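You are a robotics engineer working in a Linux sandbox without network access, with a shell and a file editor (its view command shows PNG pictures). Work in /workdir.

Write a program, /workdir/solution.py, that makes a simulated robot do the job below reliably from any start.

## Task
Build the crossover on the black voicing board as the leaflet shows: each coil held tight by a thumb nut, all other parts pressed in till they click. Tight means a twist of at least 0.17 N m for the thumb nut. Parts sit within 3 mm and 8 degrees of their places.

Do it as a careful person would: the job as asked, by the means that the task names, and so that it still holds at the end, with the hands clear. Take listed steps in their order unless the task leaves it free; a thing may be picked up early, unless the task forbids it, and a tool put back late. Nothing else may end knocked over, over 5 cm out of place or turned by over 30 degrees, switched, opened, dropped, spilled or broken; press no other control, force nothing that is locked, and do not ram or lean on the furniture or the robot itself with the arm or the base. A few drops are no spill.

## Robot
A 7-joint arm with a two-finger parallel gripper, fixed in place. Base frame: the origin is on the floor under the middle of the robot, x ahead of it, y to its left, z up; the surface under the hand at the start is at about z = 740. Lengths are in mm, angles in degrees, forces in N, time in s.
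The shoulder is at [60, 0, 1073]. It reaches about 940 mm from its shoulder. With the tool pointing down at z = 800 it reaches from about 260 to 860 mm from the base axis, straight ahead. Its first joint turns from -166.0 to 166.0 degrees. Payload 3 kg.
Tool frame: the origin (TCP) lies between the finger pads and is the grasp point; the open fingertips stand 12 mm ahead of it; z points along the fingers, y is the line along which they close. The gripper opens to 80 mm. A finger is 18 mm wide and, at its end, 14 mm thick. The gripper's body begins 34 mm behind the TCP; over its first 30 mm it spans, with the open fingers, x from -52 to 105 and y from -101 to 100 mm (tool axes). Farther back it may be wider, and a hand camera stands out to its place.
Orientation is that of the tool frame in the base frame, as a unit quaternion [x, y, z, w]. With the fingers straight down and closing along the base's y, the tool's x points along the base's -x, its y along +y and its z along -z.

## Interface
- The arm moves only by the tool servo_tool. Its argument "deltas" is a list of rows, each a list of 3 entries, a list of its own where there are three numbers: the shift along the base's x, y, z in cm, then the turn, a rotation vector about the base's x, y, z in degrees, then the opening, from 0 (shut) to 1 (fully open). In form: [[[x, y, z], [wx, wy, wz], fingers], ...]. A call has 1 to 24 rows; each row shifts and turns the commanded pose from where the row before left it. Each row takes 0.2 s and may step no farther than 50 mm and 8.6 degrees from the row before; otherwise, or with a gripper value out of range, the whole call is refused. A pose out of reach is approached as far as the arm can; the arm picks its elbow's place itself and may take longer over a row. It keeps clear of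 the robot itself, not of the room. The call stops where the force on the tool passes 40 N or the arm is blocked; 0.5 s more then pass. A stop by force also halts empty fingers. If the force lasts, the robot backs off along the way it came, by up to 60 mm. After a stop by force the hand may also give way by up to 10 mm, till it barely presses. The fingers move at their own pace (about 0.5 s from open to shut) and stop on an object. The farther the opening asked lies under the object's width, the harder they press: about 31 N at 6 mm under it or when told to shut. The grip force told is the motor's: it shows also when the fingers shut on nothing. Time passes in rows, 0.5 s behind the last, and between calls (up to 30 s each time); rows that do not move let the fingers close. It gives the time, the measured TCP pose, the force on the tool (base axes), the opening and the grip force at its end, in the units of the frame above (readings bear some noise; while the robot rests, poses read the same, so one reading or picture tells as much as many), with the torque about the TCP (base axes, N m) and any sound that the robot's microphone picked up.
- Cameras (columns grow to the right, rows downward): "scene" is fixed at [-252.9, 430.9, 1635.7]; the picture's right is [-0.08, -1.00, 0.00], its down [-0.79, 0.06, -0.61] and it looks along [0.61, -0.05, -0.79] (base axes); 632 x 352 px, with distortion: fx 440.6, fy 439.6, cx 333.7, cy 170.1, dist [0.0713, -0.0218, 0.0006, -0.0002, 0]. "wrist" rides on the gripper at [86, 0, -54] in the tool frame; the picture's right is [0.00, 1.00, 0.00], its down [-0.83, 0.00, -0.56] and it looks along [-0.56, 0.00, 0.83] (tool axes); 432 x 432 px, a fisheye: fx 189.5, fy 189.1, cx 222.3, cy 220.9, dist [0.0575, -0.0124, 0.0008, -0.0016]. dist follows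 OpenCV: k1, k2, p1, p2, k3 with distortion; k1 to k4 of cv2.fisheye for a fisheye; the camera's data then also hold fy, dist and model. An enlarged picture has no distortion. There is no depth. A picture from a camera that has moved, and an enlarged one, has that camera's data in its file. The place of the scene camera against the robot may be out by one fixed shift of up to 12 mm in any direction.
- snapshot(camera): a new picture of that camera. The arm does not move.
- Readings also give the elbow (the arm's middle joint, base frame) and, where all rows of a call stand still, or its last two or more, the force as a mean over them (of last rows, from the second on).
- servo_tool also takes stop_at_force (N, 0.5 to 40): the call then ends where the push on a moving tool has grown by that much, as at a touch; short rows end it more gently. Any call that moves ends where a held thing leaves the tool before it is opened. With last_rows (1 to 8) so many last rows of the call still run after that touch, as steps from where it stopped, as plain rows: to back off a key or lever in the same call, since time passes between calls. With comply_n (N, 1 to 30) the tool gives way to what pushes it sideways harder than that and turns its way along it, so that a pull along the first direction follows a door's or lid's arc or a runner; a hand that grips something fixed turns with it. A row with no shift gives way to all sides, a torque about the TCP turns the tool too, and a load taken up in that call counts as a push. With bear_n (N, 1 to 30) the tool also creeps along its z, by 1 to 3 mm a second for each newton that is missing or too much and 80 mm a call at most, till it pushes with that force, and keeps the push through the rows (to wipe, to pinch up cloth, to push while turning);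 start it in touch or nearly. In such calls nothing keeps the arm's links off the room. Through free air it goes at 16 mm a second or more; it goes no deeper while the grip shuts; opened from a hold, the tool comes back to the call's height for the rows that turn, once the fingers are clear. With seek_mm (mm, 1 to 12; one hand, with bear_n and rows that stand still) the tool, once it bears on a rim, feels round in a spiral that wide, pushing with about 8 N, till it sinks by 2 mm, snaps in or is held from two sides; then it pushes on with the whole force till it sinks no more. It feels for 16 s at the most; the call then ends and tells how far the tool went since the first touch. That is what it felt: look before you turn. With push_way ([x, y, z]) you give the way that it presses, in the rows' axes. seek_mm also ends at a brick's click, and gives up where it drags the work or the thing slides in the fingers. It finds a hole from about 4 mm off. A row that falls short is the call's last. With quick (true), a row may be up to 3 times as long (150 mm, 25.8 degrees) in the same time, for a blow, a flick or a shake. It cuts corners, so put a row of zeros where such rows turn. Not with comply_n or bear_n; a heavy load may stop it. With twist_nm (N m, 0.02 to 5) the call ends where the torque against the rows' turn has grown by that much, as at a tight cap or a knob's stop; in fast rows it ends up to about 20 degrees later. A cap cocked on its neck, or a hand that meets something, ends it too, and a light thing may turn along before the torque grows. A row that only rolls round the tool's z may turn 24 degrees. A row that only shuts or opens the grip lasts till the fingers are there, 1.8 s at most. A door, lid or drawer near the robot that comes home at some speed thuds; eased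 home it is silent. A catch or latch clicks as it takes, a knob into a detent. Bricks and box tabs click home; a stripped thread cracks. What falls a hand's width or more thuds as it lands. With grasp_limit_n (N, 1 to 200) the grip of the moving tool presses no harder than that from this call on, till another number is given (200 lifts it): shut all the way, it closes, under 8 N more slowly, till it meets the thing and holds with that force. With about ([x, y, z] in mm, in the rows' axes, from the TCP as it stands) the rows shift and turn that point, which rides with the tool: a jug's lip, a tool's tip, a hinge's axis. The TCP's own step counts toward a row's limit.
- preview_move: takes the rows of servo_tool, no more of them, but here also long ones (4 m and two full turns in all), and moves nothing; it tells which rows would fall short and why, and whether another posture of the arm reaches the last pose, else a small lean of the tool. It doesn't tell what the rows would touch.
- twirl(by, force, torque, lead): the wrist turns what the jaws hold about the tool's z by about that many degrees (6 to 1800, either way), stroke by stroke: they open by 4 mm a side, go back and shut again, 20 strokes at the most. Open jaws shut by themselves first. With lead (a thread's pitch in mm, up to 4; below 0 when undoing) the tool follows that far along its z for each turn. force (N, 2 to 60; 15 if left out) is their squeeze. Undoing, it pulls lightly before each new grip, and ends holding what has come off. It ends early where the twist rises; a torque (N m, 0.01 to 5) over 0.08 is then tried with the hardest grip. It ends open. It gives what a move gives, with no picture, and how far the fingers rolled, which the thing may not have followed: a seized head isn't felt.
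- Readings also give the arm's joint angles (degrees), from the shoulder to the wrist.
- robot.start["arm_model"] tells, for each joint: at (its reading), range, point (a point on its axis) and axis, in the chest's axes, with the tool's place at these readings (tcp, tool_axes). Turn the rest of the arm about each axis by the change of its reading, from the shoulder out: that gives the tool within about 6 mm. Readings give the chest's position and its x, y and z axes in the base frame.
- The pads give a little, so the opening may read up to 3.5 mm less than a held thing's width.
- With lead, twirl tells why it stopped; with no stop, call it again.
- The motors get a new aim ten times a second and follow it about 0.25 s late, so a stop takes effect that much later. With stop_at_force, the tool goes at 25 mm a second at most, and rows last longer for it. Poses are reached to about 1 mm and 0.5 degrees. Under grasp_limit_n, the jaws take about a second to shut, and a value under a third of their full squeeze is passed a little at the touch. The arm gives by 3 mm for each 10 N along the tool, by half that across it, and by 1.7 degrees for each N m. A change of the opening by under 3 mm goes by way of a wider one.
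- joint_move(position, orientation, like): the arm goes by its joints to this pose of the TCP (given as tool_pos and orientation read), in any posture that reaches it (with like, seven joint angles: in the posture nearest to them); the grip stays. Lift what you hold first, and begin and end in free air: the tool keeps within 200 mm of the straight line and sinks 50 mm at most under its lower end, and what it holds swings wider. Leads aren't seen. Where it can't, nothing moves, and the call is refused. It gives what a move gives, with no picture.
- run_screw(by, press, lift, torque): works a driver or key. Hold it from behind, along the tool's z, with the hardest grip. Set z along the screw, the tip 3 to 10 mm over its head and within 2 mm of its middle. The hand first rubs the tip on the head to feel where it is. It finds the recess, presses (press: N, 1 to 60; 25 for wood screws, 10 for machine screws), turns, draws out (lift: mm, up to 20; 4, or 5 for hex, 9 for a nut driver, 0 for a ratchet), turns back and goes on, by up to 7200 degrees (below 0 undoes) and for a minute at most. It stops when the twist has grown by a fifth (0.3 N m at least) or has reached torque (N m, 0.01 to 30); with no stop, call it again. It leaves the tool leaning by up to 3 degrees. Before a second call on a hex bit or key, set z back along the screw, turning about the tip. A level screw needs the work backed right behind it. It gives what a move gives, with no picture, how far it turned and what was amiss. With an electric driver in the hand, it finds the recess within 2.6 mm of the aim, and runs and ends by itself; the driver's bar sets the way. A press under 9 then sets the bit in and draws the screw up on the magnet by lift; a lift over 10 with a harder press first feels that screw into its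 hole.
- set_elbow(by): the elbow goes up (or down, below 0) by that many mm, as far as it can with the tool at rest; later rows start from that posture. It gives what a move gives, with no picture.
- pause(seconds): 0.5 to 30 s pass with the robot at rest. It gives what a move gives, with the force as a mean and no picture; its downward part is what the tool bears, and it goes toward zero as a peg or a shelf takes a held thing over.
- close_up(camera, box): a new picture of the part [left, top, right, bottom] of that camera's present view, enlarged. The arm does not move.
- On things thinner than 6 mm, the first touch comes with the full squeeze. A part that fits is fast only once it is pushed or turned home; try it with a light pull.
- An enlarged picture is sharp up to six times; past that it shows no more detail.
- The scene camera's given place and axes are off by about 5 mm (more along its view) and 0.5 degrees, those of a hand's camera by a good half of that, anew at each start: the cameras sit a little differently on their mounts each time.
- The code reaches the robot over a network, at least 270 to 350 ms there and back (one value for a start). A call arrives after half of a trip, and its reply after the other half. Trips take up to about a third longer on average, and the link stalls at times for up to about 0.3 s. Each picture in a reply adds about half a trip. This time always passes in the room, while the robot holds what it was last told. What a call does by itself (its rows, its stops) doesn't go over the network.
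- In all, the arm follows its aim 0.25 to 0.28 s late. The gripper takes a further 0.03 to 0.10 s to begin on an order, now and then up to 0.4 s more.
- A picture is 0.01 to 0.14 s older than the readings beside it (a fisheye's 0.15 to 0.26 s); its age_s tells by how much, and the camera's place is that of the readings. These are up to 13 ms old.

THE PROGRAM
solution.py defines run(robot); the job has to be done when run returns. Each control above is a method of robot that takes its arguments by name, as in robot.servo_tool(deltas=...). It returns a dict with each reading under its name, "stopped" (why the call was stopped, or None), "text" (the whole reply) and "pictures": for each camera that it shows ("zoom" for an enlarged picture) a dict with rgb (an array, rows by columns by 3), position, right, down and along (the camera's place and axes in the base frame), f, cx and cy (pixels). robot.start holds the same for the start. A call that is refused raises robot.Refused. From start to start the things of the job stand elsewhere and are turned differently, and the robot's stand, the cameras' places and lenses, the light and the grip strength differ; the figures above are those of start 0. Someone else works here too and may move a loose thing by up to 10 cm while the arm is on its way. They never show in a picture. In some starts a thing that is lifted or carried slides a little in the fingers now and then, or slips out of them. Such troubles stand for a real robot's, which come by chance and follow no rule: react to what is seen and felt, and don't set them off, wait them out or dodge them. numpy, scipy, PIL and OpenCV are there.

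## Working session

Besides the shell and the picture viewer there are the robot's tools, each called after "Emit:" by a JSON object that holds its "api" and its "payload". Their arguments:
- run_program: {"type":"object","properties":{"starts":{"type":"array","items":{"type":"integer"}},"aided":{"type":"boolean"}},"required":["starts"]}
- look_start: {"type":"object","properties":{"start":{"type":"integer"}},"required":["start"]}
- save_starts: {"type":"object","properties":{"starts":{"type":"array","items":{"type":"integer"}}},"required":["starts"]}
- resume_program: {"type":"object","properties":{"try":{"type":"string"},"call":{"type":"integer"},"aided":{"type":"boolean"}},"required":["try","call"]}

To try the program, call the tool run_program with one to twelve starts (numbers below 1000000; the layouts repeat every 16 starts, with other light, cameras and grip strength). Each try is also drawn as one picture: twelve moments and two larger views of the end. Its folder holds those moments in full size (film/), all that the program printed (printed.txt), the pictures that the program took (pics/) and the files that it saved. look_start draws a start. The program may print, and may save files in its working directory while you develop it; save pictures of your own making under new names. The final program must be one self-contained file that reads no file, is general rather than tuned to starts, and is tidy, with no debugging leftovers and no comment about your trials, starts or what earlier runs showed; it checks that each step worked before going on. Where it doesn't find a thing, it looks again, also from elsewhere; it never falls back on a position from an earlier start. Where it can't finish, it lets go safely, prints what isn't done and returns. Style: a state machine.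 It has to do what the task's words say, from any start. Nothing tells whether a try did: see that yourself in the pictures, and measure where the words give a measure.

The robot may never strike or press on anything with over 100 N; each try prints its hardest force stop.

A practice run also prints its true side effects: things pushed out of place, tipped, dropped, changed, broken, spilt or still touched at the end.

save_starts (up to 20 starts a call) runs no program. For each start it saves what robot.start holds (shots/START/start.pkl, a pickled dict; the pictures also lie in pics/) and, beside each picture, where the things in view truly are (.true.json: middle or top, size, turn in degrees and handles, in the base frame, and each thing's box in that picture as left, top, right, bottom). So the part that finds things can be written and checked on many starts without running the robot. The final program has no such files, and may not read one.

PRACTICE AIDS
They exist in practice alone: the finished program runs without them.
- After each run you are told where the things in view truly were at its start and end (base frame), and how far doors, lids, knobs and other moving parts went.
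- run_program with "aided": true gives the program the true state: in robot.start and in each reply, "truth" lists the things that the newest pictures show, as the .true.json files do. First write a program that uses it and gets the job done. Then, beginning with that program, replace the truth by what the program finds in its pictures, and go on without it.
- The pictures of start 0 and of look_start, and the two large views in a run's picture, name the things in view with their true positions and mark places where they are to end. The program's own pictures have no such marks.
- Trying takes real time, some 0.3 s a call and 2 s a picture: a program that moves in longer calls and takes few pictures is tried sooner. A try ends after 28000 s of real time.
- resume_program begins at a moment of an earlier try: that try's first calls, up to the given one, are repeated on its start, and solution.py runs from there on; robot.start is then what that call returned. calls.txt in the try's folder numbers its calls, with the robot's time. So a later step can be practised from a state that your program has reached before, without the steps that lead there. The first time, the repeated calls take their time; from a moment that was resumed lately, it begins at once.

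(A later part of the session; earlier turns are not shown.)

Emit:
{"api": "run_program", "payload": {"starts": [89,90,91,92,93,94,95,96,97,98,99,100]}}

```text
start 89: the program ran to its end; ended at 1509 s after 533 calls; force stops 0; side effects: none; picture: runs/043_start89/film.png
truly, at the start (base frame, mm): cream coil middle [146.0, 783.0, 753.0], turned 170.0 degrees; orange coil middle [107.0, 700.0, 751.0], turned 78.0 degrees; grey coil middle [26.0, 752.0, 749.0], turned -38.0 degrees; white resistor middle [67.0, 597.0, 746.0], turned 38.0 degrees; green resistor middle [116.0, 378.0, 746.0], turned -42.0 degrees; white resistor middle [239.0, 289.0, 746.0], turned -5.0 degrees; terminal block middle [550.0, 399.0, 752.0], turned -176.0 degrees; terminal block middle [317.0, 215.0, 752.0], turned 1.0 degrees; terminal block middle [358.0, 102.0, 752.0], turned -178.0 degrees; thumb nut middle [226.0, 674.0, 747.0], turned -121.0 degrees; thumb nut middle [81.0, 510.0, 747.0], turned -24.0 degrees; thumb nut middle [41.0, 668.0, 747.0], turned 67.0 degrees; red capacitor middle [515.0, 334.0, 767.0], turned -45.0 degrees; blue capacitor middle [564.0, 284.0, 764.0], turned -45.0 degrees; yellow capacitor middle [525.0, 248.0, 762.0], turned -45.0 degrees; round capacitor middle [476.0, 298.0, 770.0], turned -45.0 degrees
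truly, at the end (base frame, mm): cream coil middle [256.0, 572.0, 771.0], turned -147.0 degrees; orange coil middle [314.0, 513.0, 769.0], turned 34.0 degrees; grey coil middle [364.0, 463.0, 767.0], turned 65.0 degrees; white resistor middle [194.0, 453.0, 769.0], turned 135.0 degrees; green resistor middle [243.0, 403.0, 768.0], turned -45.0 degrees; white resistor middle [293.0, 354.0, 768.0], turned 135.0 degrees; terminal block middle [346.0, 317.0, 770.0], turned 135.0 degrees; terminal block middle [192.0, 547.0, 770.0], turned -45.0 degrees; terminal block middle [158.0, 513.0, 770.0], turned -45.0 degrees; thumb nut middle [256.0, 571.0, 791.0], turned 138.0 degrees; thumb nut middle [315.0, 513.0, 787.0], turned 51.0 degrees; thumb nut middle [364.0, 463.0, 784.0], turned 0.0 degrees; red capacitor middle [233.0, 501.0, 779.0], turned -45.0 degrees; blue capacitor middle [280.0, 454.0, 776.0], turned -45.0 degrees; yellow capacitor middle [321.0, 413.0, 774.0], turned -45.0 degrees; round capacitor middle [378.0, 368.0, 782.0], turned -45.0 degrees
R1: the white resistor is in place
R2: the green resistor is in place
R3: the white resistor is in place
LOW: the terminal block is in place
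IN: the terminal block is in place
HIGH: the terminal block is in place
L1: the cream coil is in place
L2: the orange coil is in place
L3: the grey coil is in place
L1: the thumb nut is in place
L2: the thumb nut is in place
L3: the thumb nut is in place
C1: the red capacitor is in place
C2: the blue capacitor is in place
C3: the yellow capacitor is in place
C4: the round capacitor is in place
C5: the round capacitor is in place

start 90: the program ran to its end; ended at 1886 s after 732 calls; force stops 0; side effects: none; picture: runs/043_start90/film.png
truly, at the start (base frame, mm): cream coil middle [700.0, -130.0, 753.0], turned -143.0 degrees; orange coil middle [560.0, -138.0, 751.0], turned -51.0 degrees; grey coil middle [635.0, -169.0, 749.0], turned 62.0 degrees; white resistor middle [278.0, -122.0, 746.0], turned -148.0 degrees; green resistor middle [149.0, -243.0, 746.0], turned -100.0 degrees; white resistor middle [48.0, -468.0, 746.0], turned 86.0 degrees; terminal block middle [227.0, -222.0, 752.0], turned 29.0 degrees; terminal block middle [230.0, -698.0, 752.0], turned 71.0 degrees; terminal block middle [266.0, -518.0, 752.0], turned -100.0 degrees; thumb nut middle [451.0, -145.0, 747.0], turned 164.0 degrees; thumb nut middle [387.0, -51.0, 747.0], turned 4.0 degrees; thumb nut middle [485.0, -55.0, 747.0], turned -41.0 degrees; red capacitor middle [228.0, -550.0, 767.0], turned -135.0 degrees; blue capacitor middle [178.0, -600.0, 764.0], turned -135.0 degrees; yellow capacitor middle [142.0, -561.0, 762.0], turned -135.0 degrees; round capacitor middle [192.0, -511.0, 770.0], turned -135.0 degrees
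truly, at the end (base frame, mm): cream coil middle [466.0, -291.0, 771.0], turned 146.0 degrees; orange coil middle [407.0, -350.0, 769.0], turned -129.0 degrees; grey coil middle [357.0, -400.0, 767.0], turned -46.0 degrees; white resistor middle [347.0, -229.0, 769.0], turned -135.0 degrees; green resistor middle [297.0, -279.0, 768.0], turned -135.0 degrees; white resistor middle [247.0, -328.0, 769.0], turned -135.0 degrees; terminal block middle [211.0, -382.0, 770.0], turned 45.0 degrees; terminal block middle [441.0, -228.0, 770.0], turned 45.0 degrees; terminal block middle [407.0, -194.0, 770.0], turned -135.0 degrees; thumb nut middle [357.0, -400.0, 784.0], turned -25.0 degrees; thumb nut middle [465.0, -291.0, 791.0], turned -10.0 degrees; thumb nut middle [407.0, -350.0, 787.0], turned -116.0 degrees; red capacitor middle [395.0, -268.0, 780.0], turned -135.0 degrees; blue capacitor middle [348.0, -315.0, 776.0], turned 45.0 degrees; yellow capacitor middle [307.0, -357.0, 774.0], turned -135.0 degrees; round capacitor middle [304.0, -455.0, 782.0], turned -135.0 degrees
R1: the white resistor is in place
R2: the green resistor is in place
R3: the white resistor is in place
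LOW: the terminal block is in place
IN: the terminal block is in place
HIGH: the terminal block is in place
L1: the cream coil is in place
pick: the orange coil has been moved
L2: the orange coil is in place
L3: the grey coil is in place
L1: the thumb nut is in place
L2: the thumb nut is in place
L3: the thumb nut is in place
C1: the red capacitor is in place
C2: the blue capacitor is in place
C3: the yellow capacitor is in place
C4: the round capacitor is in place
carry: stopped in row 14: the held thing left the tool; the commanded pose is now the measured one
inspect: the round capacitor is not where it seemed to be
C5: the round capacitor is in place

start 91: the program ran to its end; ended at 1705 s after 619 calls; force stops 0; side effects: none; picture: runs/043_start91/film.png
truly, at the start (base frame, mm): cream coil middle [170.0, 795.0, 753.0], turned 123.0 degrees; orange coil middle [286.0, 797.0, 751.0], turned 27.0 degrees; grey coil middle [34.0, 688.0, 749.0], turned -162.0 degrees; white resistor middle [210.0, 507.0, 746.0], turned -22.0 degrees; green resistor middle [317.0, 435.0, 746.0], turned 143.0 degrees; white resistor middle [383.0, 336.0, 746.0], turned -111.0 degrees; terminal block middle [664.0, 513.0, 752.0], turned 139.0 degrees; terminal block middle [573.0, 564.0, 752.0], turned 152.0 degrees; terminal block middle [372.0, 394.0, 752.0], turned 86.0 degrees; thumb nut middle [177.0, 686.0, 747.0], turned 59.0 degrees; thumb nut middle [146.0, 725.0, 747.0], turned -64.0 degrees; thumb nut middle [152.0, 541.0, 747.0], turned -98.0 degrees; red capacitor middle [621.0, 440.0, 767.0], turned -45.0 degrees; blue capacitor middle [670.0, 390.0, 764.0], turned -45.0 degrees; yellow capacitor middle [632.0, 354.0, 762.0], turned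 -46.0 degrees; round capacitor middle [602.0, 357.0, 767.0], turned -136.0 degrees
truly, at the end (base frame, mm): cream coil middle [362.0, 678.0, 771.0], turned 173.0 degrees; orange coil middle [420.0, 619.0, 769.0], turned -43.0 degrees; grey coil middle [470.0, 570.0, 767.0], turned -143.0 degrees; white resistor middle [399.0, 460.0, 768.0], turned -45.0 degrees; green resistor middle [349.0, 509.0, 768.0], turned 135.0 degrees; white resistor middle [300.0, 559.0, 769.0], turned -45.0 degrees; terminal block middle [453.0, 423.0, 770.0], turned -45.0 degrees; terminal block middle [264.0, 619.0, 770.0], turned 135.0 degrees; terminal block middle [298.0, 653.0, 770.0], turned 134.0 degrees; thumb nut middle [362.0, 677.0, 791.0], turned 43.0 degrees; thumb nut middle [470.0, 569.0, 784.0], turned -100.0 degrees; red capacitor middle [339.0, 608.0, 779.0], turned -45.0 degrees; blue capacitor middle [386.0, 560.0, 776.0], turned -45.0 degrees; yellow capacitor middle [427.0, 519.0, 774.0], turned -45.0 degrees; round capacitor middle [525.0, 516.0, 782.0], turned -45.0 degrees; round capacitor middle [483.0, 474.0, 783.0], turned -45.0 degrees
R1: the white resistor is in place
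R2: the green resistor is in place
R3: the white resistor is in place
LOW: the terminal block is in place
IN: the terminal block is in place
HIGH: the terminal block is in place
L1: the cream coil is in place
L2: the orange coil is in place
L3: the grey coil is in place
L1: the thumb nut is in place
L2: the thumb nut is in place
pick: the thumb nut has been moved
L3: the thumb nut is in place
C1: the red capacitor is in place
C2: the blue capacitor is in place
C3: the yellow capacitor is in place
C4: the round capacitor is in place
C5: the round capacitor is in place

start 92: the program ran to its end; ended at 1535 s after 568 calls; force stops 1, the hardest at 40 N; side effects: none; picture: runs/043_start92/film.png
truly, at the start (base frame, mm): cream coil middle [175.0, 807.0, 753.0], turned 116.0 degrees; orange coil middle [303.0, 703.0, 751.0], turned -115.0 degrees; grey coil middle [84.0, 688.0, 749.0], turned -162.0 degrees; white resistor middle [386.0, 212.0, 746.0], turned 38.0 degrees; green resistor middle [250.0, 355.0, 746.0], turned 180.0 degrees; white resistor middle [69.0, 529.0, 746.0], turned 37.0 degrees; terminal block middle [228.0, 305.0, 752.0], turned -147.0 degrees; terminal block middle [542.0, 453.0, 752.0], turned 54.0 degrees; terminal block middle [268.0, 264.0, 752.0], turned -41.0 degrees; thumb nut middle [152.0, 662.0, 747.0], turned 103.0 degrees; thumb nut middle [130.0, 470.0, 747.0], turned -159.0 degrees; thumb nut middle [52.0, 583.0, 747.0], turned -5.0 degrees; red capacitor middle [550.0, 369.0, 767.0], turned -45.0 degrees; blue capacitor middle [600.0, 320.0, 764.0], turned -45.0 degrees; yellow capacitor middle [561.0, 283.0, 762.0], turned -46.0 degrees; round capacitor middle [519.0, 310.0, 768.0], turned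 -137.0 degrees
truly, at the end (base frame, mm): cream coil middle [292.0, 607.0, 771.0], turned -50.0 degrees; orange coil middle [350.0, 548.0, 769.0], turned -72.0 degrees; grey coil middle [399.0, 499.0, 767.0], turned 126.0 degrees; white resistor middle [328.0, 389.0, 768.0], turned 135.0 degrees; green resistor middle [278.0, 439.0, 768.0], turned 135.0 degrees; white resistor middle [229.0, 488.0, 768.0], turned 135.0 degrees; terminal block middle [194.0, 549.0, 770.0], turned -45.0 degrees; terminal block middle [382.0, 352.0, 770.0], turned 135.0 degrees; terminal block middle [228.0, 583.0, 770.0], turned -45.0 degrees; thumb nut middle [350.0, 548.0, 787.0], turned 1.0 degrees; thumb nut middle [400.0, 499.0, 784.0], turned -106.0 degrees; thumb nut middle [291.0, 607.0, 791.0], turned 71.0 degrees; red capacitor middle [268.0, 537.0, 779.0], turned -45.0 degrees; blue capacitor middle [315.0, 490.0, 776.0], turned -45.0 degrees; yellow capacitor middle [356.0, 448.0, 773.0], turned -45.0 degrees; round capacitor middle [412.0, 403.0, 782.0], turned 135.0 degrees
R1: the white resistor is in place
R2: the green resistor is in place
R3: the white resistor is in place
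LOW: the terminal block is in place
IN: the terminal block is in place
HIGH: the terminal block is in place
L1: the cream coil is in place
L2: the orange coil is in place
L3: the grey coil is in place
L1: the thumb nut is in place
L2: the thumb nut is in place
L3: the thumb nut is in place
C1: the red capacitor is in place
C2: the blue capacitor is in place
C3: the yellow capacitor is in place
C4: the round capacitor is in place
C5: the round capacitor is in place

start 93: the program ran to its end; ended at 1973 s after 749 calls; force stops 0; side effects: none; picture: runs/043_start93/film.png
truly, at the start (base frame, mm): cream coil middle [806.0, -263.0, 753.0], turned 68.0 degrees; orange coil middle [643.0, -468.0, 751.0], turned -135.0 degrees; grey coil middle [700.0, -155.0, 749.0], turned 35.0 degrees; white resistor middle [552.0, -110.0, 746.0], turned -125.0 degrees; green resistor middle [267.0, -327.0, 746.0], turned -3.0 degrees; white resistor middle [231.0, -440.0, 746.0], turned -74.0 degrees; terminal block middle [510.0, -605.0, 752.0], turned -117.0 degrees; terminal block middle [378.0, -721.0, 752.0], turned 5.0 degrees; terminal block middle [225.0, -804.0, 752.0], turned -92.0 degrees; thumb nut middle [671.0, -335.0, 747.0], turned -174.0 degrees; thumb nut middle [419.0, -230.0, 747.0], turned -11.0 degrees; thumb nut middle [498.0, -172.0, 747.0], turned -98.0 degrees; red capacitor middle [334.0, -656.0, 767.0], turned -135.0 degrees; blue capacitor middle [284.0, -706.0, 764.0], turned -135.0 degrees; yellow capacitor middle [248.0, -667.0, 762.0], turned -135.0 degrees; round capacitor middle [239.0, -595.0, 768.0], turned -23.0 degrees
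truly, at the end (base frame, mm): cream coil middle [571.0, -397.0, 771.0], turned 170.0 degrees; orange coil middle [513.0, -456.0, 769.0], turned -27.0 degrees; grey coil middle [463.0, -505.0, 767.0], turned -162.0 degrees; white resistor middle [354.0, -434.0, 768.0], turned -135.0 degrees; green resistor middle [403.0, -385.0, 768.0], turned 45.0 degrees; white resistor middle [453.0, -335.0, 768.0], turned 45.0 degrees; terminal block middle [317.0, -488.0, 770.0], turned -136.0 degrees; terminal block middle [513.0, -300.0, 770.0], turned -135.0 degrees; terminal block middle [547.0, -334.0, 770.0], turned 45.0 degrees; thumb nut middle [513.0, -456.0, 787.0], turned 89.0 degrees; thumb nut middle [463.0, -506.0, 784.0], turned 68.0 degrees; thumb nut middle [571.0, -397.0, 791.0], turned -106.0 degrees; red capacitor middle [502.0, -374.0, 779.0], turned -135.0 degrees; blue capacitor middle [454.0, -421.0, 776.0], turned 45.0 degrees; yellow capacitor middle [413.0, -463.0, 774.0], turned -135.0 degrees; round capacitor middle [368.0, -519.0, 782.0], turned -135.0 degrees
R1: the white resistor is in place
R2: the green resistor is in place
R3: the white resistor is in place
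LOW: the terminal block is in place
pick: the terminal block has been moved
IN: the terminal block is in place
HIGH: the terminal block is in place
L1: the cream coil is in place
L2: the orange coil is in place
L3: the grey coil is in place
L1: the thumb nut is in place
L2: the thumb nut is in place
L3: the thumb nut is in place
C1: the red capacitor is in place
C2: the blue capacitor is in place
C3: the yellow capacitor is in place
C4: the round capacitor is in place
C5: the round capacitor is in place

start 94: the program ran to its end; ended at 1699 s after 633 calls; force stops 0; side effects: none; picture: runs/043_start94/film.png
truly, at the start (base frame, mm): cream coil middle [266.0, 775.0, 753.0], turned 173.0 degrees; orange coil middle [238.0, 648.0, 751.0], turned -8.0 degrees; grey coil middle [114.0, 682.0, 749.0], turned 55.0 degrees; white resistor middle [248.0, 274.0, 746.0], turned 57.0 degrees; green resistor middle [51.0, 426.0, 746.0], turned -26.0 degrees; white resistor middle [161.0, 332.0, 746.0], turned -64.0 degrees; terminal block middle [300.0, 241.0, 752.0], turned 73.0 degrees; terminal block middle [500.0, -15.0, 752.0], turned -31.0 degrees; terminal block middle [406.0, 199.0, 752.0], turned 108.0 degrees; thumb nut middle [167.0, 584.0, 747.0], turned 4.0 degrees; thumb nut middle [128.0, 402.0, 747.0], turned 154.0 degrees; thumb nut middle [65.0, 620.0, 747.0], turned 158.0 degrees; red capacitor middle [550.0, 298.0, 767.0], turned -45.0 degrees; blue capacitor middle [600.0, 249.0, 764.0], turned -45.0 degrees; yellow capacitor middle [561.0, 213.0, 762.0], turned -45.0 degrees; round capacitor middle [518.0, 176.0, 768.0], turned 72.0 degrees
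truly, at the end (base frame, mm): cream coil middle [292.0, 536.0, 771.0], turned -111.0 degrees; orange coil middle [350.0, 477.0, 769.0], turned 93.0 degrees; grey coil middle [399.0, 428.0, 767.0], turned 11.0 degrees; white resistor middle [328.0, 318.0, 768.0], turned 135.0 degrees; green resistor middle [279.0, 368.0, 769.0], turned -45.0 degrees; white resistor middle [229.0, 417.0, 768.0], turned -45.0 degrees; terminal block middle [194.0, 478.0, 770.0], turned 135.0 degrees; terminal block middle [228.0, 512.0, 770.0], turned -44.0 degrees; terminal block middle [382.0, 281.0, 770.0], turned 135.0 degrees; thumb nut middle [400.0, 428.0, 784.0], turned -161.0 degrees; thumb nut middle [350.0, 477.0, 787.0], turned 173.0 degrees; red capacitor middle [268.0, 466.0, 779.0], turned -45.0 degrees; blue capacitor middle [315.0, 419.0, 777.0], turned -45.0 degrees; yellow capacitor middle [356.0, 378.0, 773.0], turned -45.0 degrees; round capacitor middle [455.0, 375.0, 782.0], turned -45.0 degrees; round capacitor middle [412.0, 333.0, 782.0], turned -45.0 degrees
R1: the white resistor is in place
R2: the green resistor is in place
R3: the white resistor is in place
LOW: the terminal block is in place
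IN: the terminal block is in place
HIGH: the terminal block is in place
L1: the cream coil is in place
L2: the orange coil is in place
L3: the grey coil is in place
L1: the thumb nut is in place
L2: the thumb nut is in place
L3: the thumb nut is in place
C1: the red capacitor is in place
C2: the blue capacitor is in place
C3: the yellow capacitor is in place
C4: the round capacitor is in place
C5: the round capacitor is in place

start 95: the program ran to its end; ended at 1544 s after 566 calls; force stops 0; side effects: none; picture: runs/043_start95/film.png
truly, at the start (base frame, mm): cream coil middle [704.0, 474.0, 753.0], turned -111.0 degrees; orange coil middle [685.0, 356.0, 751.0], turned 25.0 degrees; grey coil middle [584.0, 467.0, 749.0], turned 168.0 degrees; white resistor middle [382.0, -32.0, 746.0], turned 84.0 degrees; green resistor middle [409.0, -148.0, 746.0], turned -153.0 degrees; white resistor middle [384.0, 152.0, 746.0], turned -151.0 degrees; terminal block middle [402.0, 86.0, 752.0], turned -104.0 degrees; terminal block middle [365.0, 247.0, 752.0], turned -110.0 degrees; terminal block middle [562.0, -211.0, 752.0], turned -142.0 degrees; thumb nut middle [474.0, 523.0, 747.0], turned -130.0 degrees; thumb nut middle [458.0, 391.0, 747.0], turned 12.0 degrees; thumb nut middle [335.0, 525.0, 747.0], turned -91.0 degrees; red capacitor middle [600.0, -78.0, 767.0], turned -90.0 degrees; blue capacitor middle [600.0, -148.0, 764.0], turned -90.0 degrees; yellow capacitor middle [547.0, -146.0, 762.0], turned -90.0 degrees; round capacitor middle [505.0, -195.0, 754.0], turned 0.0 degrees
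truly, at the end (base frame, mm): cream coil middle [585.0, 273.0, 771.0], turned -140.0 degrees; orange coil middle [585.0, 190.0, 769.0], turned -91.0 degrees; grey coil middle [585.0, 120.0, 767.0], turned 165.0 degrees; white resistor middle [457.0, 93.0, 768.0], turned 90.0 degrees; green resistor middle [457.0, 163.0, 769.0], turned -90.0 degrees; white resistor middle [457.0, 233.0, 769.0], turned -90.0 degrees; terminal block middle [475.0, 301.0, 770.0], turned 90.0 degrees; terminal block middle [523.0, 301.0, 770.0], turned 90.0 degrees; terminal block middle [469.0, 29.0, 770.0], turned -90.0 degrees; thumb nut middle [585.0, 190.0, 787.0], turned 81.0 degrees; thumb nut middle [585.0, 273.0, 791.0], turned 44.0 degrees; thumb nut middle [585.0, 120.0, 784.0], turned -60.0 degrees; red capacitor middle [519.0, 240.0, 779.0], turned -90.0 degrees; blue capacitor middle [519.0, 173.0, 776.0], turned -90.0 degrees; yellow capacitor middle [519.0, 116.0, 773.0], turned -90.0 degrees; round capacitor middle [527.0, 43.0, 782.0], turned -90.0 degrees
R1: the white resistor is in place
R2: the green resistor is in place
R3: the white resistor is in place
LOW: the terminal block is in place
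IN: the terminal block is in place
HIGH: the terminal block is in place
L1: the cream coil is in place
L2: the orange coil is in place
L3: the grey coil is in place
L1: the thumb nut is in place
L2: the thumb nut is in place
L3: the thumb nut is in place
C1: the red capacitor is in place
C2: the blue capacitor is in place
C3: the yellow capacitor is in place
C4: the round capacitor is in place
C5: the round capacitor is in place

start 96: the program ran to its end; ended at 1734 s after 674 calls; force stops 0; side effects: none; picture: runs/043_start96/film.png
truly, at the start (base frame, mm): cream coil middle [199.0, 693.0, 753.0], turned -158.0 degrees; orange coil middle [273.0, 619.0, 751.0], turned 54.0 degrees; grey coil middle [147.0, 461.0, 749.0], turned 80.0 degrees; white resistor middle [200.0, 312.0, 746.0], turned -156.0 degrees; green resistor middle [363.0, 559.0, 746.0], turned -51.0 degrees; white resistor middle [411.0, 119.0, 746.0], turned 105.0 degrees; terminal block middle [623.0, 78.0, 752.0], turned -47.0 degrees; terminal block middle [451.0, 222.0, 752.0], turned 121.0 degrees; terminal block middle [498.0, 83.0, 752.0], turned -162.0 degrees; thumb nut middle [177.0, 517.0, 747.0], turned 141.0 degrees; thumb nut middle [117.0, 363.0, 747.0], turned 30.0 degrees; thumb nut middle [101.0, 516.0, 747.0], turned 5.0 degrees; red capacitor middle [585.0, 263.0, 767.0], turned -45.0 degrees; blue capacitor middle [635.0, 214.0, 764.0], turned -45.0 degrees; yellow capacitor middle [596.0, 177.0, 762.0], turned -45.0 degrees; round capacitor middle [547.0, 227.0, 770.0], turned -45.0 degrees
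truly, at the end (base frame, mm): cream coil middle [326.0, 500.0, 771.0], turned -108.0 degrees; orange coil middle [385.0, 441.0, 769.0], turned 128.0 degrees; grey coil middle [434.0, 392.0, 767.0], turned 154.0 degrees; white resistor middle [363.0, 283.0, 769.0], turned 135.0 degrees; green resistor middle [314.0, 332.0, 768.0], turned 135.0 degrees; white resistor middle [264.0, 382.0, 768.0], turned 135.0 degrees; terminal block middle [229.0, 443.0, 770.0], turned -45.0 degrees; terminal block middle [263.0, 477.0, 770.0], turned 135.0 degrees; terminal block middle [417.0, 246.0, 770.0], turned -45.0 degrees; thumb nut middle [327.0, 501.0, 791.0], turned -141.0 degrees; thumb nut middle [435.0, 392.0, 784.0], turned 110.0 degrees; thumb nut middle [385.0, 442.0, 787.0], turned -36.0 degrees; red capacitor middle [303.0, 431.0, 779.0], turned -45.0 degrees; blue capacitor middle [351.0, 383.0, 775.0], turned -45.0 degrees; yellow capacitor middle [392.0, 342.0, 774.0], turned -45.0 degrees; round capacitor middle [491.0, 340.0, 782.0], turned -45.0 degrees
R1: the white resistor is in place
R2: the green resistor is in place
R3: the white resistor is in place
LOW: the terminal block is in place
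IN: the terminal block is in place
HIGH: the terminal block is in place
L1: the cream coil is in place
L2: the orange coil is in place
L3: the grey coil is in place
L1: the thumb nut is in place
L2: the thumb nut is in place
L3: the thumb nut is in place
C1: the red capacitor is in place
C2: the blue capacitor is in place
C3: the yellow capacitor is in place
C4: the round capacitor is in place
C5: the round capacitor is in place

start 97: the program ran to its end; ended at 1862 s after 672 calls; force stops 0; side effects: none; picture: runs/043_start97/film.png
truly, at the start (base frame, mm): cream coil middle [233.0, 840.0, 753.0], turned -56.0 degrees; orange coil middle [297.0, 693.0, 751.0], turned -71.0 degrees; grey coil middle [100.0, 647.0, 749.0], turned -31.0 degrees; white resistor middle [157.0, 776.0, 746.0], turned 165.0 degrees; green resistor middle [290.0, 421.0, 746.0], turned 85.0 degrees; white resistor middle [501.0, 319.0, 746.0], turned -153.0 degrees; terminal block middle [410.0, 358.0, 752.0], turned -171.0 degrees; terminal block middle [635.0, 151.0, 752.0], turned -112.0 degrees; terminal block middle [735.0, 437.0, 752.0], turned -168.0 degrees; thumb nut middle [221.0, 606.0, 747.0], turned -174.0 degrees; thumb nut middle [178.0, 500.0, 747.0], turned -14.0 degrees; thumb nut middle [168.0, 625.0, 747.0], turned -36.0 degrees; red capacitor middle [656.0, 404.0, 767.0], turned -45.0 degrees; blue capacitor middle [706.0, 355.0, 764.0], turned -45.0 degrees; yellow capacitor middle [667.0, 319.0, 762.0], turned -45.0 degrees; round capacitor middle [631.0, 272.0, 767.0], turned 155.0 degrees
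truly, at the end (base frame, mm): cream coil middle [397.0, 642.0, 771.0], turned -4.0 degrees; orange coil middle [457.0, 583.0, 769.0], turned -19.0 degrees; grey coil middle [505.0, 534.0, 767.0], turned 74.0 degrees; white resistor middle [434.0, 424.0, 769.0], turned -45.0 degrees; green resistor middle [385.0, 474.0, 769.0], turned 135.0 degrees; white resistor middle [335.0, 523.0, 768.0], turned -45.0 degrees; terminal block middle [488.0, 387.0, 770.0], turned 135.0 degrees; terminal block middle [300.0, 584.0, 770.0], turned 135.0 degrees; terminal block middle [334.0, 618.0, 770.0], turned 135.0 degrees; thumb nut middle [397.0, 642.0, 791.0], turned 113.0 degrees; thumb nut middle [506.0, 534.0, 784.0], turned 36.0 degrees; thumb nut middle [456.0, 583.0, 787.0], turned -45.0 degrees; red capacitor middle [374.0, 572.0, 779.0], turned -45.0 degrees; blue capacitor middle [421.0, 525.0, 776.0], turned -45.0 degrees; yellow capacitor middle [463.0, 483.0, 774.0], turned -45.0 degrees; round capacitor middle [519.0, 438.0, 782.0], turned -45.0 degrees
R1: the white resistor is in place
R2: the green resistor is in place
choose: no white resistor is in sight
R3: the white resistor is in place
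LOW: the terminal block is in place
pick: the terminal block has been moved
IN: the terminal block is in place
HIGH: the terminal block is in place
L1: the cream coil is in place
L2: the orange coil is in place
L3: the grey coil is in place
L1: the thumb nut is in place
L2: the thumb nut is in place
L3: the thumb nut is in place
C1: the red capacitor is in place
C2: the blue capacitor is in place
C3: the yellow capacitor is in place
C4: the round capacitor is in place
C5: the round capacitor is in place

start 98: the program ran to its end; ended at 1745 s after 649 calls; force stops 0; side effects: none; picture: runs/043_start98/film.png
truly, at the start (base frame, mm): cream coil middle [285.0, 690.0, 753.0], turned -6.0 degrees; orange coil middle [406.0, 625.0, 751.0], turned 111.0 degrees; grey coil middle [152.0, 550.0, 749.0], turned 130.0 degrees; white resistor middle [239.0, 243.0, 746.0], turned -85.0 degrees; green resistor middle [319.0, 554.0, 746.0], turned 83.0 degrees; white resistor middle [192.0, 301.0, 746.0], turned -10.0 degrees; terminal block middle [526.0, 32.0, 752.0], turned 46.0 degrees; terminal block middle [407.0, 134.0, 752.0], turned 100.0 degrees; terminal block middle [474.0, 7.0, 752.0], turned 130.0 degrees; thumb nut middle [226.0, 567.0, 747.0], turned 127.0 degrees; thumb nut middle [181.0, 425.0, 747.0], turned -80.0 degrees; thumb nut middle [114.0, 639.0, 747.0], turned -131.0 degrees; red capacitor middle [621.0, 228.0, 767.0], turned -45.0 degrees; blue capacitor middle [670.0, 178.0, 764.0], turned -45.0 degrees; yellow capacitor middle [631.0, 142.0, 762.0], turned -45.0 degrees; round capacitor middle [581.0, 226.0, 767.0], turned 9.0 degrees
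truly, at the end (base frame, mm): cream coil middle [362.0, 465.0, 771.0], turned -77.0 degrees; orange coil middle [421.0, 407.0, 769.0], turned -27.0 degrees; grey coil middle [471.0, 358.0, 767.0], turned 27.0 degrees; white resistor middle [399.0, 248.0, 769.0], turned -45.0 degrees; green resistor middle [349.0, 297.0, 769.0], turned 135.0 degrees; white resistor middle [300.0, 347.0, 769.0], turned 135.0 degrees; terminal block middle [453.0, 211.0, 770.0], turned 135.0 degrees; terminal block middle [298.0, 441.0, 770.0], turned 135.0 degrees; terminal block middle [264.0, 407.0, 770.0], turned 135.0 degrees; thumb nut middle [421.0, 407.0, 787.0], turned 56.0 degrees; thumb nut middle [362.0, 465.0, 791.0], turned -88.0 degrees; thumb nut middle [470.0, 357.0, 784.0], turned 152.0 degrees; red capacitor middle [338.0, 396.0, 779.0], turned -45.0 degrees; blue capacitor middle [386.0, 348.0, 776.0], turned -45.0 degrees; yellow capacitor middle [427.0, 306.0, 774.0], turned -45.0 degrees; round capacitor middle [483.0, 262.0, 782.0], turned 135.0 degrees
R1: the white resistor is in place
R2: the green resistor is in place
R3: the white resistor is in place
LOW: the terminal block is in place
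IN: the terminal block is in place
HIGH: the terminal block is in place
L1: the cream coil is in place
L2: the orange coil is in place
L3: the grey coil is in place
L1: the thumb nut is in place
L2: the thumb nut is in place
L3: the thumb nut is in place
C1: the red capacitor is in place
C2: the blue capacitor is in place
C3: the yellow capacitor is in place
C4: the round capacitor is in place
C5: the round capacitor is in place

start 99: the program ran to its end; ended at 1737 s after 650 calls; force stops 0; side effects: none; picture: runs/043_start99/film.png
truly, at the start (base frame, mm): cream coil middle [267.0, 806.0, 753.0], turned 125.0 degrees; orange coil middle [235.0, 672.0, 751.0], turned -43.0 degrees; grey coil middle [95.0, 718.0, 749.0], turned -14.0 degrees; white resistor middle [181.0, 565.0, 746.0], turned -173.0 degrees; green resistor middle [262.0, 322.0, 746.0], turned -168.0 degrees; white resistor middle [528.0, 79.0, 746.0], turned 19.0 degrees; terminal block middle [426.0, 184.0, 752.0], turned -40.0 degrees; terminal block middle [418.0, 244.0, 752.0], turned -4.0 degrees; terminal block middle [293.0, 269.0, 752.0], turned -87.0 degrees; thumb nut middle [125.0, 618.0, 747.0], turned 170.0 degrees; thumb nut middle [141.0, 419.0, 747.0], turned 9.0 degrees; thumb nut middle [96.0, 574.0, 747.0], turned -112.0 degrees; red capacitor middle [586.0, 334.0, 767.0], turned -44.0 degrees; blue capacitor middle [635.0, 284.0, 764.0], turned -45.0 degrees; yellow capacitor middle [596.0, 248.0, 762.0], turned -45.0 degrees; round capacitor middle [568.0, 305.0, 774.0], turned -36.0 degrees
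truly, at the end (base frame, mm): cream coil middle [326.0, 571.0, 771.0], turned -38.0 degrees; orange coil middle [385.0, 512.0, 769.0], turned 36.0 degrees; grey coil middle [434.0, 463.0, 767.0], turned 92.0 degrees; white resistor middle [264.0, 453.0, 768.0], turned 135.0 degrees; green resistor middle [314.0, 403.0, 768.0], turned 135.0 degrees; white resistor middle [363.0, 354.0, 769.0], turned 135.0 degrees; terminal block middle [417.0, 317.0, 770.0], turned -45.0 degrees; terminal block middle [229.0, 513.0, 770.0], turned -46.0 degrees; terminal block middle [263.0, 547.0, 770.0], turned -44.0 degrees; thumb nut middle [327.0, 571.0, 791.0], turned 69.0 degrees; thumb nut middle [435.0, 463.0, 784.0], turned 85.0 degrees; thumb nut middle [385.0, 513.0, 787.0], turned -62.0 degrees; red capacitor middle [303.0, 501.0, 779.0], turned -45.0 degrees; blue capacitor middle [350.0, 454.0, 776.0], turned -45.0 degrees; yellow capacitor middle [392.0, 413.0, 773.0], turned -45.0 degrees; round capacitor middle [490.0, 410.0, 782.0], turned -45.0 degrees
R1: the white resistor is in place
pick: the green resistor has been moved
R2: the green resistor is in place
R3: the white resistor is in place
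LOW: the terminal block is in place
IN: the terminal block is in place
HIGH: the terminal block is in place
L1: the cream coil is in place
L2: the orange coil is in place
L3: the grey coil is in place
L1: the thumb nut is in place
L2: the thumb nut is in place
L3: the thumb nut is in place
C1: the red capacitor is in place
C2: the blue capacitor is in place
C3: the yellow capacitor is in place
C4: the round capacitor is in place
C5: the round capacitor is in place

start 100: the program ran to its end; ended at 1737 s after 632 calls; force stops 0; side effects: none; picture: runs/043_start100/film.png
truly, at the start (base frame, mm): cream coil middle [545.0, 447.0, 753.0], turned 102.0 degrees; orange coil middle [658.0, 323.0, 751.0], turned 97.0 degrees; grey coil middle [584.0, 350.0, 749.0], turned -80.0 degrees; white resistor middle [410.0, 457.0, 746.0], turned -125.0 degrees; green resistor middle [333.0, 17.0, 746.0], turned -52.0 degrees; white resistor middle [362.0, 100.0, 746.0], turned -100.0 degrees; terminal block middle [438.0, -155.0, 752.0], turned 62.0 degrees; terminal block middle [683.0, -107.0, 752.0], turned -145.0 degrees; terminal block middle [409.0, -232.0, 752.0], turned -13.0 degrees; thumb nut middle [450.0, 291.0, 747.0], turned 106.0 degrees; thumb nut middle [491.0, 374.0, 747.0], turned 1.0 degrees; thumb nut middle [329.0, 200.0, 747.0], turned 67.0 degrees; red capacitor middle [600.0, -128.0, 767.0], turned -90.0 degrees; blue capacitor middle [600.0, -198.0, 764.0], turned -90.0 degrees; yellow capacitor middle [547.0, -196.0, 762.0], turned -90.0 degrees; round capacitor middle [487.0, -203.0, 767.0], turned 86.0 degrees
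truly, at the end (base frame, mm): cream coil middle [585.0, 223.0, 771.0], turned 12.0 degrees; orange coil middle [585.0, 141.0, 769.0], turned 153.0 degrees; grey coil middle [585.0, 71.0, 767.0], turned 158.0 degrees; white resistor middle [457.0, 43.0, 768.0], turned -90.0 degrees; green resistor middle [457.0, 113.0, 769.0], turned 90.0 degrees; white resistor middle [457.0, 183.0, 768.0], turned -90.0 degrees; terminal block middle [469.0, -21.0, 770.0], turned 90.0 degrees; terminal block middle [523.0, 251.0, 770.0], turned -90.0 degrees; terminal block middle [475.0, 251.0, 770.0], turned -90.0 degrees; thumb nut middle [585.0, 223.0, 791.0], turned 19.0 degrees; thumb nut middle [585.0, 140.0, 787.0], turned -117.0 degrees; thumb nut middle [585.0, 70.0, 784.0], turned -21.0 degrees; red capacitor middle [519.0, 190.0, 779.0], turned -90.0 degrees; blue capacitor middle [519.0, 124.0, 776.0], turned -90.0 degrees; yellow capacitor middle [519.0, 66.0, 773.0], turned -90.0 degrees; round capacitor middle [588.0, -6.0, 783.0], turned 90.0 degrees
R1: the white resistor is in place
R2: the green resistor is in place
R3: the white resistor is in place
LOW: the terminal block is in place
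IN: the terminal block is in place
HIGH: the terminal block is in place
L1: the cream coil is in place
L2: the orange coil is in place
L3: the grey coil is in place
L1: the thumb nut is in place
L2: the thumb nut is in place
L3: the thumb nut is in place
C1: the red capacitor is in place
C2: the blue capacitor is in place
C3: the yellow capacitor is in place
C4: the round capacitor is in place
C5: the round capacitor is in place
```

```bash
cd /workdir && md5sum solution.py tmp/final_043.py runs/043_start100/solution.py && python3 -c "
from PIL import Image, ImageDraw
import glob
ims=[]
for s,k in [(s,-1) for s in range(89,101)]+[(91,-2),(94,-2)]:
    f=sorted(glob.glob(f'runs/043_start{s}/film/*'))[k]
    im=Image.open(f).convert('RGB').crop((240,130,480,310)).resize((420,315),Image.LANCZOS)
    ImageDraw.Draw(im).text((4,4),f'{s} {f.split(\"_\")[-1]}',fill=(255,0,0))
    ims.append(im)
W=Image.new('RGB',(420*4,315*4))
for i,im in enumerate(ims): W.paste(im,(420*(i%4),315*(i//4)))
W.save('tmp/ends_043.png')
"
```

```text
1c6b6c7efe8b25614e8053a99aca2a23  solution.py
1c6b6c7efe8b25614e8053a99aca2a23  tmp/final_043.py
1c6b6c7efe8b25614e8053a99aca2a23  runs/043_start100/solution.py
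```

View /workdir/tmp/ends_043.png

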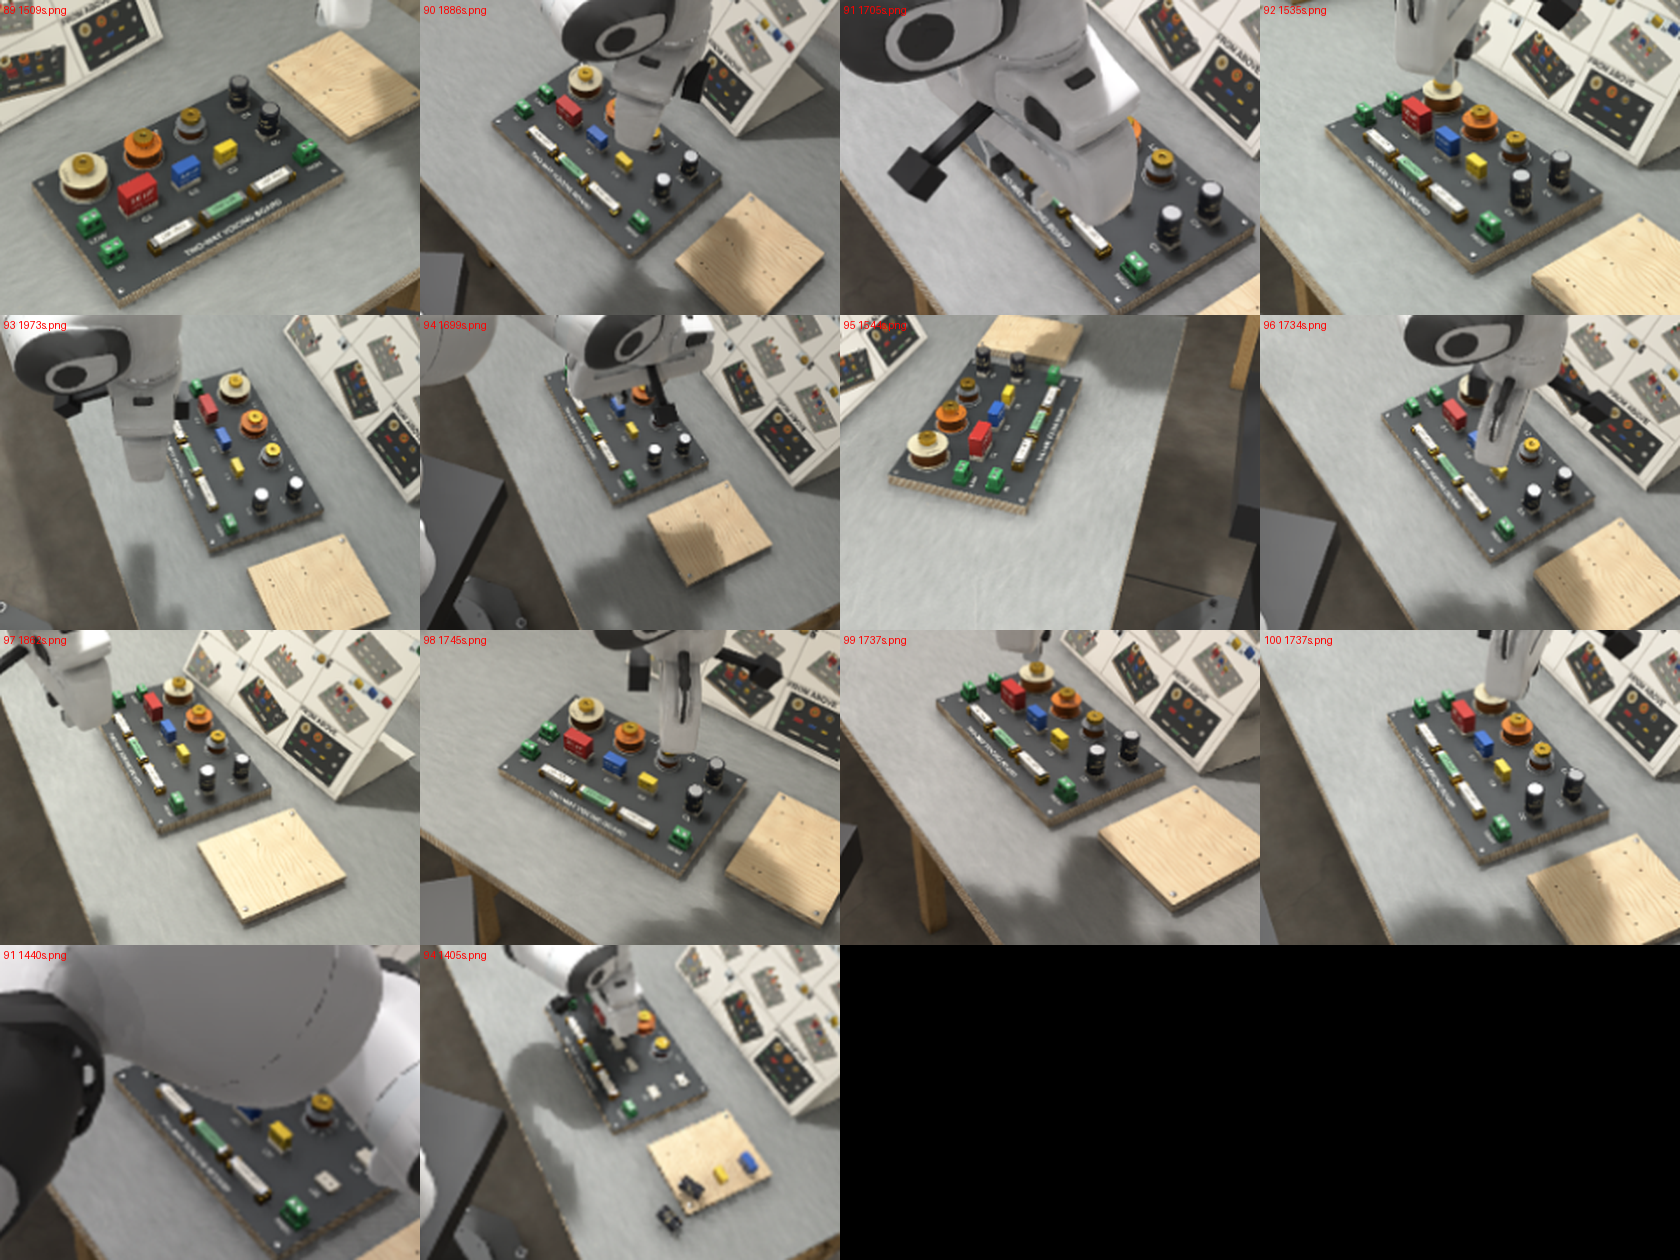

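```bash
cd /workdir && md5sum solution.py tmp/final_043.py && wc -l solution.py && grep -nE "open\(|pickle|imwrite|\.save\(|truth|np\.load|import " solution.py; for s in 91 94; do echo == $s; ls runs/043_start$s; grep -n "twirl" runs/043_start$s/calls.txt | cut -c1-200; cat runs/043_start$s/printed.txt | head -40; done
```

```text
1c6b6c7efe8b25614e8053a99aca2a23  solution.py
1c6b6c7efe8b25614e8053a99aca2a23  tmp/final_043.py
1852 solution.py
6:from contextlib import suppress
7:from dataclasses import dataclass
8:from functools import reduce
9:from itertools import islice, product
11:import cv2
12:import numpy as np
13:from scipy.optimize import least_squares
14:from scipy.spatial import cKDTree
15:from scipy.spatial.transform import Rotation
== 91
calls.txt
film
film.png
pics
printed.txt
solution.py
306:306 660.6 s twirl
310:310 723.8 s twirl
317:317 777.8 s twirl
350:350 889.9 s twirl
353:353 952.4 s twirl
357:357 1002.9 s twirl
414:414 1165.7 s twirl
417:417 1228.0 s twirl
421:421 1278.6 s twirl
R1: the white resistor is in place
R2: the green resistor is in place
R3: the white resistor is in place
LOW: the terminal block is in place
IN: the terminal block is in place
HIGH: the terminal block is in place
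L1: the cream coil is in place
L2: the orange coil is in place
L3: the grey coil is in place
L1: the thumb nut is in place
L2: the thumb nut is in place
pick: the thumb nut has been moved
L3: the thumb nut is in place
C1: the red capacitor is in place
C2: the blue capacitor is in place
C3: the yellow capacitor is in place
C4: the round capacitor is in place
C5: the round capacitor is in place
== 94
calls.txt
film
film.png
pics
printed.txt
solution.py
345:345 702.8 s twirl
350:350 760.9 s twirl
356:356 830.0 s twirl
363:363 849.8 s twirl
401:401 965.1 s twirl
404:404 1020.7 s twirl
408:408 1084.1 s twirl
447:447 1199.0 s twirl
451:451 1255.5 s twirl
454:454 1333.4 s twirl
461:461 1354.2 s twirl
R1: the white resistor is in place
R2: the green resistor is in place
R3: the white resistor is in place
LOW: the terminal block is in place
IN: the terminal block is in place
HIGH: the terminal block is in place
L1: the cream coil is in place
L2: the orange coil is in place
L3: the grey coil is in place
L1: the thumb nut is in place
L2: the thumb nut is in place
L3: the thumb nut is in place
C1: the red capacitor is in place
C2: the blue capacitor is in place
C3: the yellow capacitor is in place
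C4: the round capacitor is in place
C5: the round capacitor is in place
```

```bash
cd /workdir && for s in 90 92; do echo == $s; cat runs/043_start$s/printed.txt; done; head -5 runs/043_start92/calls.txt | cut -c1-250; grep -nE "#" solution.py | head -80
```

```text
== 90
R1: the white resistor is in place
R2: the green resistor is in place
R3: the white resistor is in place
LOW: the terminal block is in place
IN: the terminal block is in place
HIGH: the terminal block is in place
L1: the cream coil is in place
pick: the orange coil has been moved
L2: the orange coil is in place
L3: the grey coil is in place
L1: the thumb nut is in place
L2: the thumb nut is in place
L3: the thumb nut is in place
C1: the red capacitor is in place
C2: the blue capacitor is in place
C3: the yellow capacitor is in place
C4: the round capacitor is in place
carry: stopped in row 14: the held thing left the tool; the commanded pose is now the measured one
inspect: the round capacitor is not where it seemed to be
C5: the round capacitor is in place
== 92
R1: the white resistor is in place
R2: the green resistor is in place
R3: the white resistor is in place
LOW: the terminal block is in place
IN: the terminal block is in place
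HIGH: the terminal block is in place
L1: the cream coil is in place
L2: the orange coil is in place
L3: the grey coil is in place
L1: the thumb nut is in place
L2: the thumb nut is in place
L3: the thumb nut is in place
C1: the red capacitor is in place
C2: the blue capacitor is in place
C3: the yellow capacitor is in place
C4: the round capacitor is in place
C5: the round capacitor is in place
1 0.2 s snapshot
2 1.3 s preview_move
3 7.0 s servo_tool
4 9.0 s servo_tool
5 9.4 s close_up
20:# ---------------------------------------------------------------- geometry
120:# ---------------------------------------------------------------- shapes
241:    rests: tuple = (Z,)     # the directions that may point up when it lies still
242:    pitch: float = 0        # between its two legs, if it has any
243:    hold: Solid = None      # what the fingers meet, if not the whole body
244:    label: Label = None     # if nothing else tells its top
320:# ---------------------------------------------------------------- the bench and the leaflet's steps
323:RINGS = ((-108, 60, 29.6), (-25, 60, 24.6), (45, 60, 19.6))                     # u, v, radius
324:SOCKETS = ((-75, -6, 44, 22, 30), (-8, -6, 34, 18, 22.5), (50, -6, 28, 15, 15),  # u, v, length, width, pitch
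330:TABLE = ((-490, -240), (465, 330))                                               # the working area's corners
392:PAD = (9, -10, 12)              # a finger pad's half width, and where it begins and ends along the tool's z
405:# ---------------------------------------------------------------- pictures
556:# ---------------------------------------------------------------- finding parts
558:SURE, LIKELY, FAINT = 0.42, 0.25, 0.14       # ratings of a match
796:# ---------------------------------------------------------------- what stands where
919:# ---------------------------------------------------------------- the arm
995:        self.clicks = 0         # parts heard to click in, less those heard to come loose
996:        self.balked = []        # poses that the arm did not get to
1100:# ---------------------------------------------------------------- planning a grip
1150:    if kind in BOX_CAPACITORS and abs(was[1]) > 0.9:        # from lying flat it gets onto its end only by way of its top
1160:    twist, _, pitch = posture(tools[usable])[:, 3:].T       # wound far and pointing outward, the hand brings the forearm down
1248:            if kind is NUT:                                 # the fingers cannot lean far on it, so the hand needs more room
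1267:# ---------------------------------------------------------------- looking
1269:GAZE = rotation(Y * -24) @ Z        # the tool's direction in which the hand camera sees past the fingers
1368:# ---------------------------------------------------------------- the job
1371:CALIBRATION = ((-80, 0, 10, 0), (80, 0, 10, 0), (0, -80, 15, 0), (80, -80, -10, 20),    # u, yaw, pitch, roll
1374:LEG_VIEWS = ((-50, -10), (0, -10), (0, -30), (50, -10))                                 # yaw, pitch
1375:SETBACKS = 16           # for one place, before the job is given up
1376:UNSEEN = 22             # how far over the board's face a part that was not noticed may reach
1377:PRESS = 16              # N
1379:# Turns, squeeze (N) and twist (N m). Every twist counts as tight; the lower ones are for fingers that slide early.
1381:SNUG = 2.5              # the widest gap that may seem to be under a tight thumb nut
1398:        self.part = self.planner = self.way = None      # the part being dealt with, and how
1399:        self.grip = None                                # the tool's pose in the frame of the part that it holds
1400:        self.astray = None                              # the kind of part that is being searched for
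1401:        self.dropped = set()                            # the kinds of parts that may have tumbled anywhere
1402:        self.dismissed = []                             # matches that turned out to be no parts
1432:    # ---- moving and looking
1519:    # ---- states: getting to know the bench
1568:    # ---- states: taking a part
1682:    # ---- states: fitting it
1803:        over = self.above(tool, 16 + 6 * self.pushes)       # a part that would not go in may hang askew
1820:    # ---- states: trouble, and the end
```

```bash
cd /workdir && cat > tmp/nutcheck.py <<'E'
import glob
from PIL import Image, ImageDraw
ims=[]
for s,after in ((91,357),(94,363)):
    d=f'runs/043_start{s}'
    L=[l.split() for l in open(d+'/calls.txt')]
    cu=[int(l[0]) for l in L if 'close_up' in l]
    z=sorted(glob.glob(d+'/pics/*_zoom.png'))
    print(s,len(cu),len(z))
    ks=[k for k,c in enumerate(cu) if c>after][:2]
    for k in ks:
        if k<len(z):
            im=Image.open(z[k]).convert('RGB'); im=im.resize((480,int(480*im.height/im.width)))
            ImageDraw.Draw(im).text((5,5),f'{s} call {cu[k]}',fill=(255,255,0)); ims.append(im)
W=Image.new('RGB',(960,960))
for i,im in enumerate(ims): W.paste(im,((i%2)*480,(i//2)*480))
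W.save('tmp/nutcheck.png')
E
python3 tmp/nutcheck.py; sed -n 1377,1382p solution.py
```

```text
91 114 114
94 102 102
PRESS = 16              # N
THREAD, THREAD_PITCH = 6, 1.0
# Turns, squeeze (N) and twist (N m). Every twist counts as tight; the lower ones are for fingers that slide early.
TWIRLS = ((2.3, 25, 0.24), (2.3, 25, 0.24), (2.3, 25, 0.24), (1.5, 40, 0.21), (1, 40, 0.19))
SNUG = 2.5              # the widest gap that may seem to be under a tight thumb nut
```

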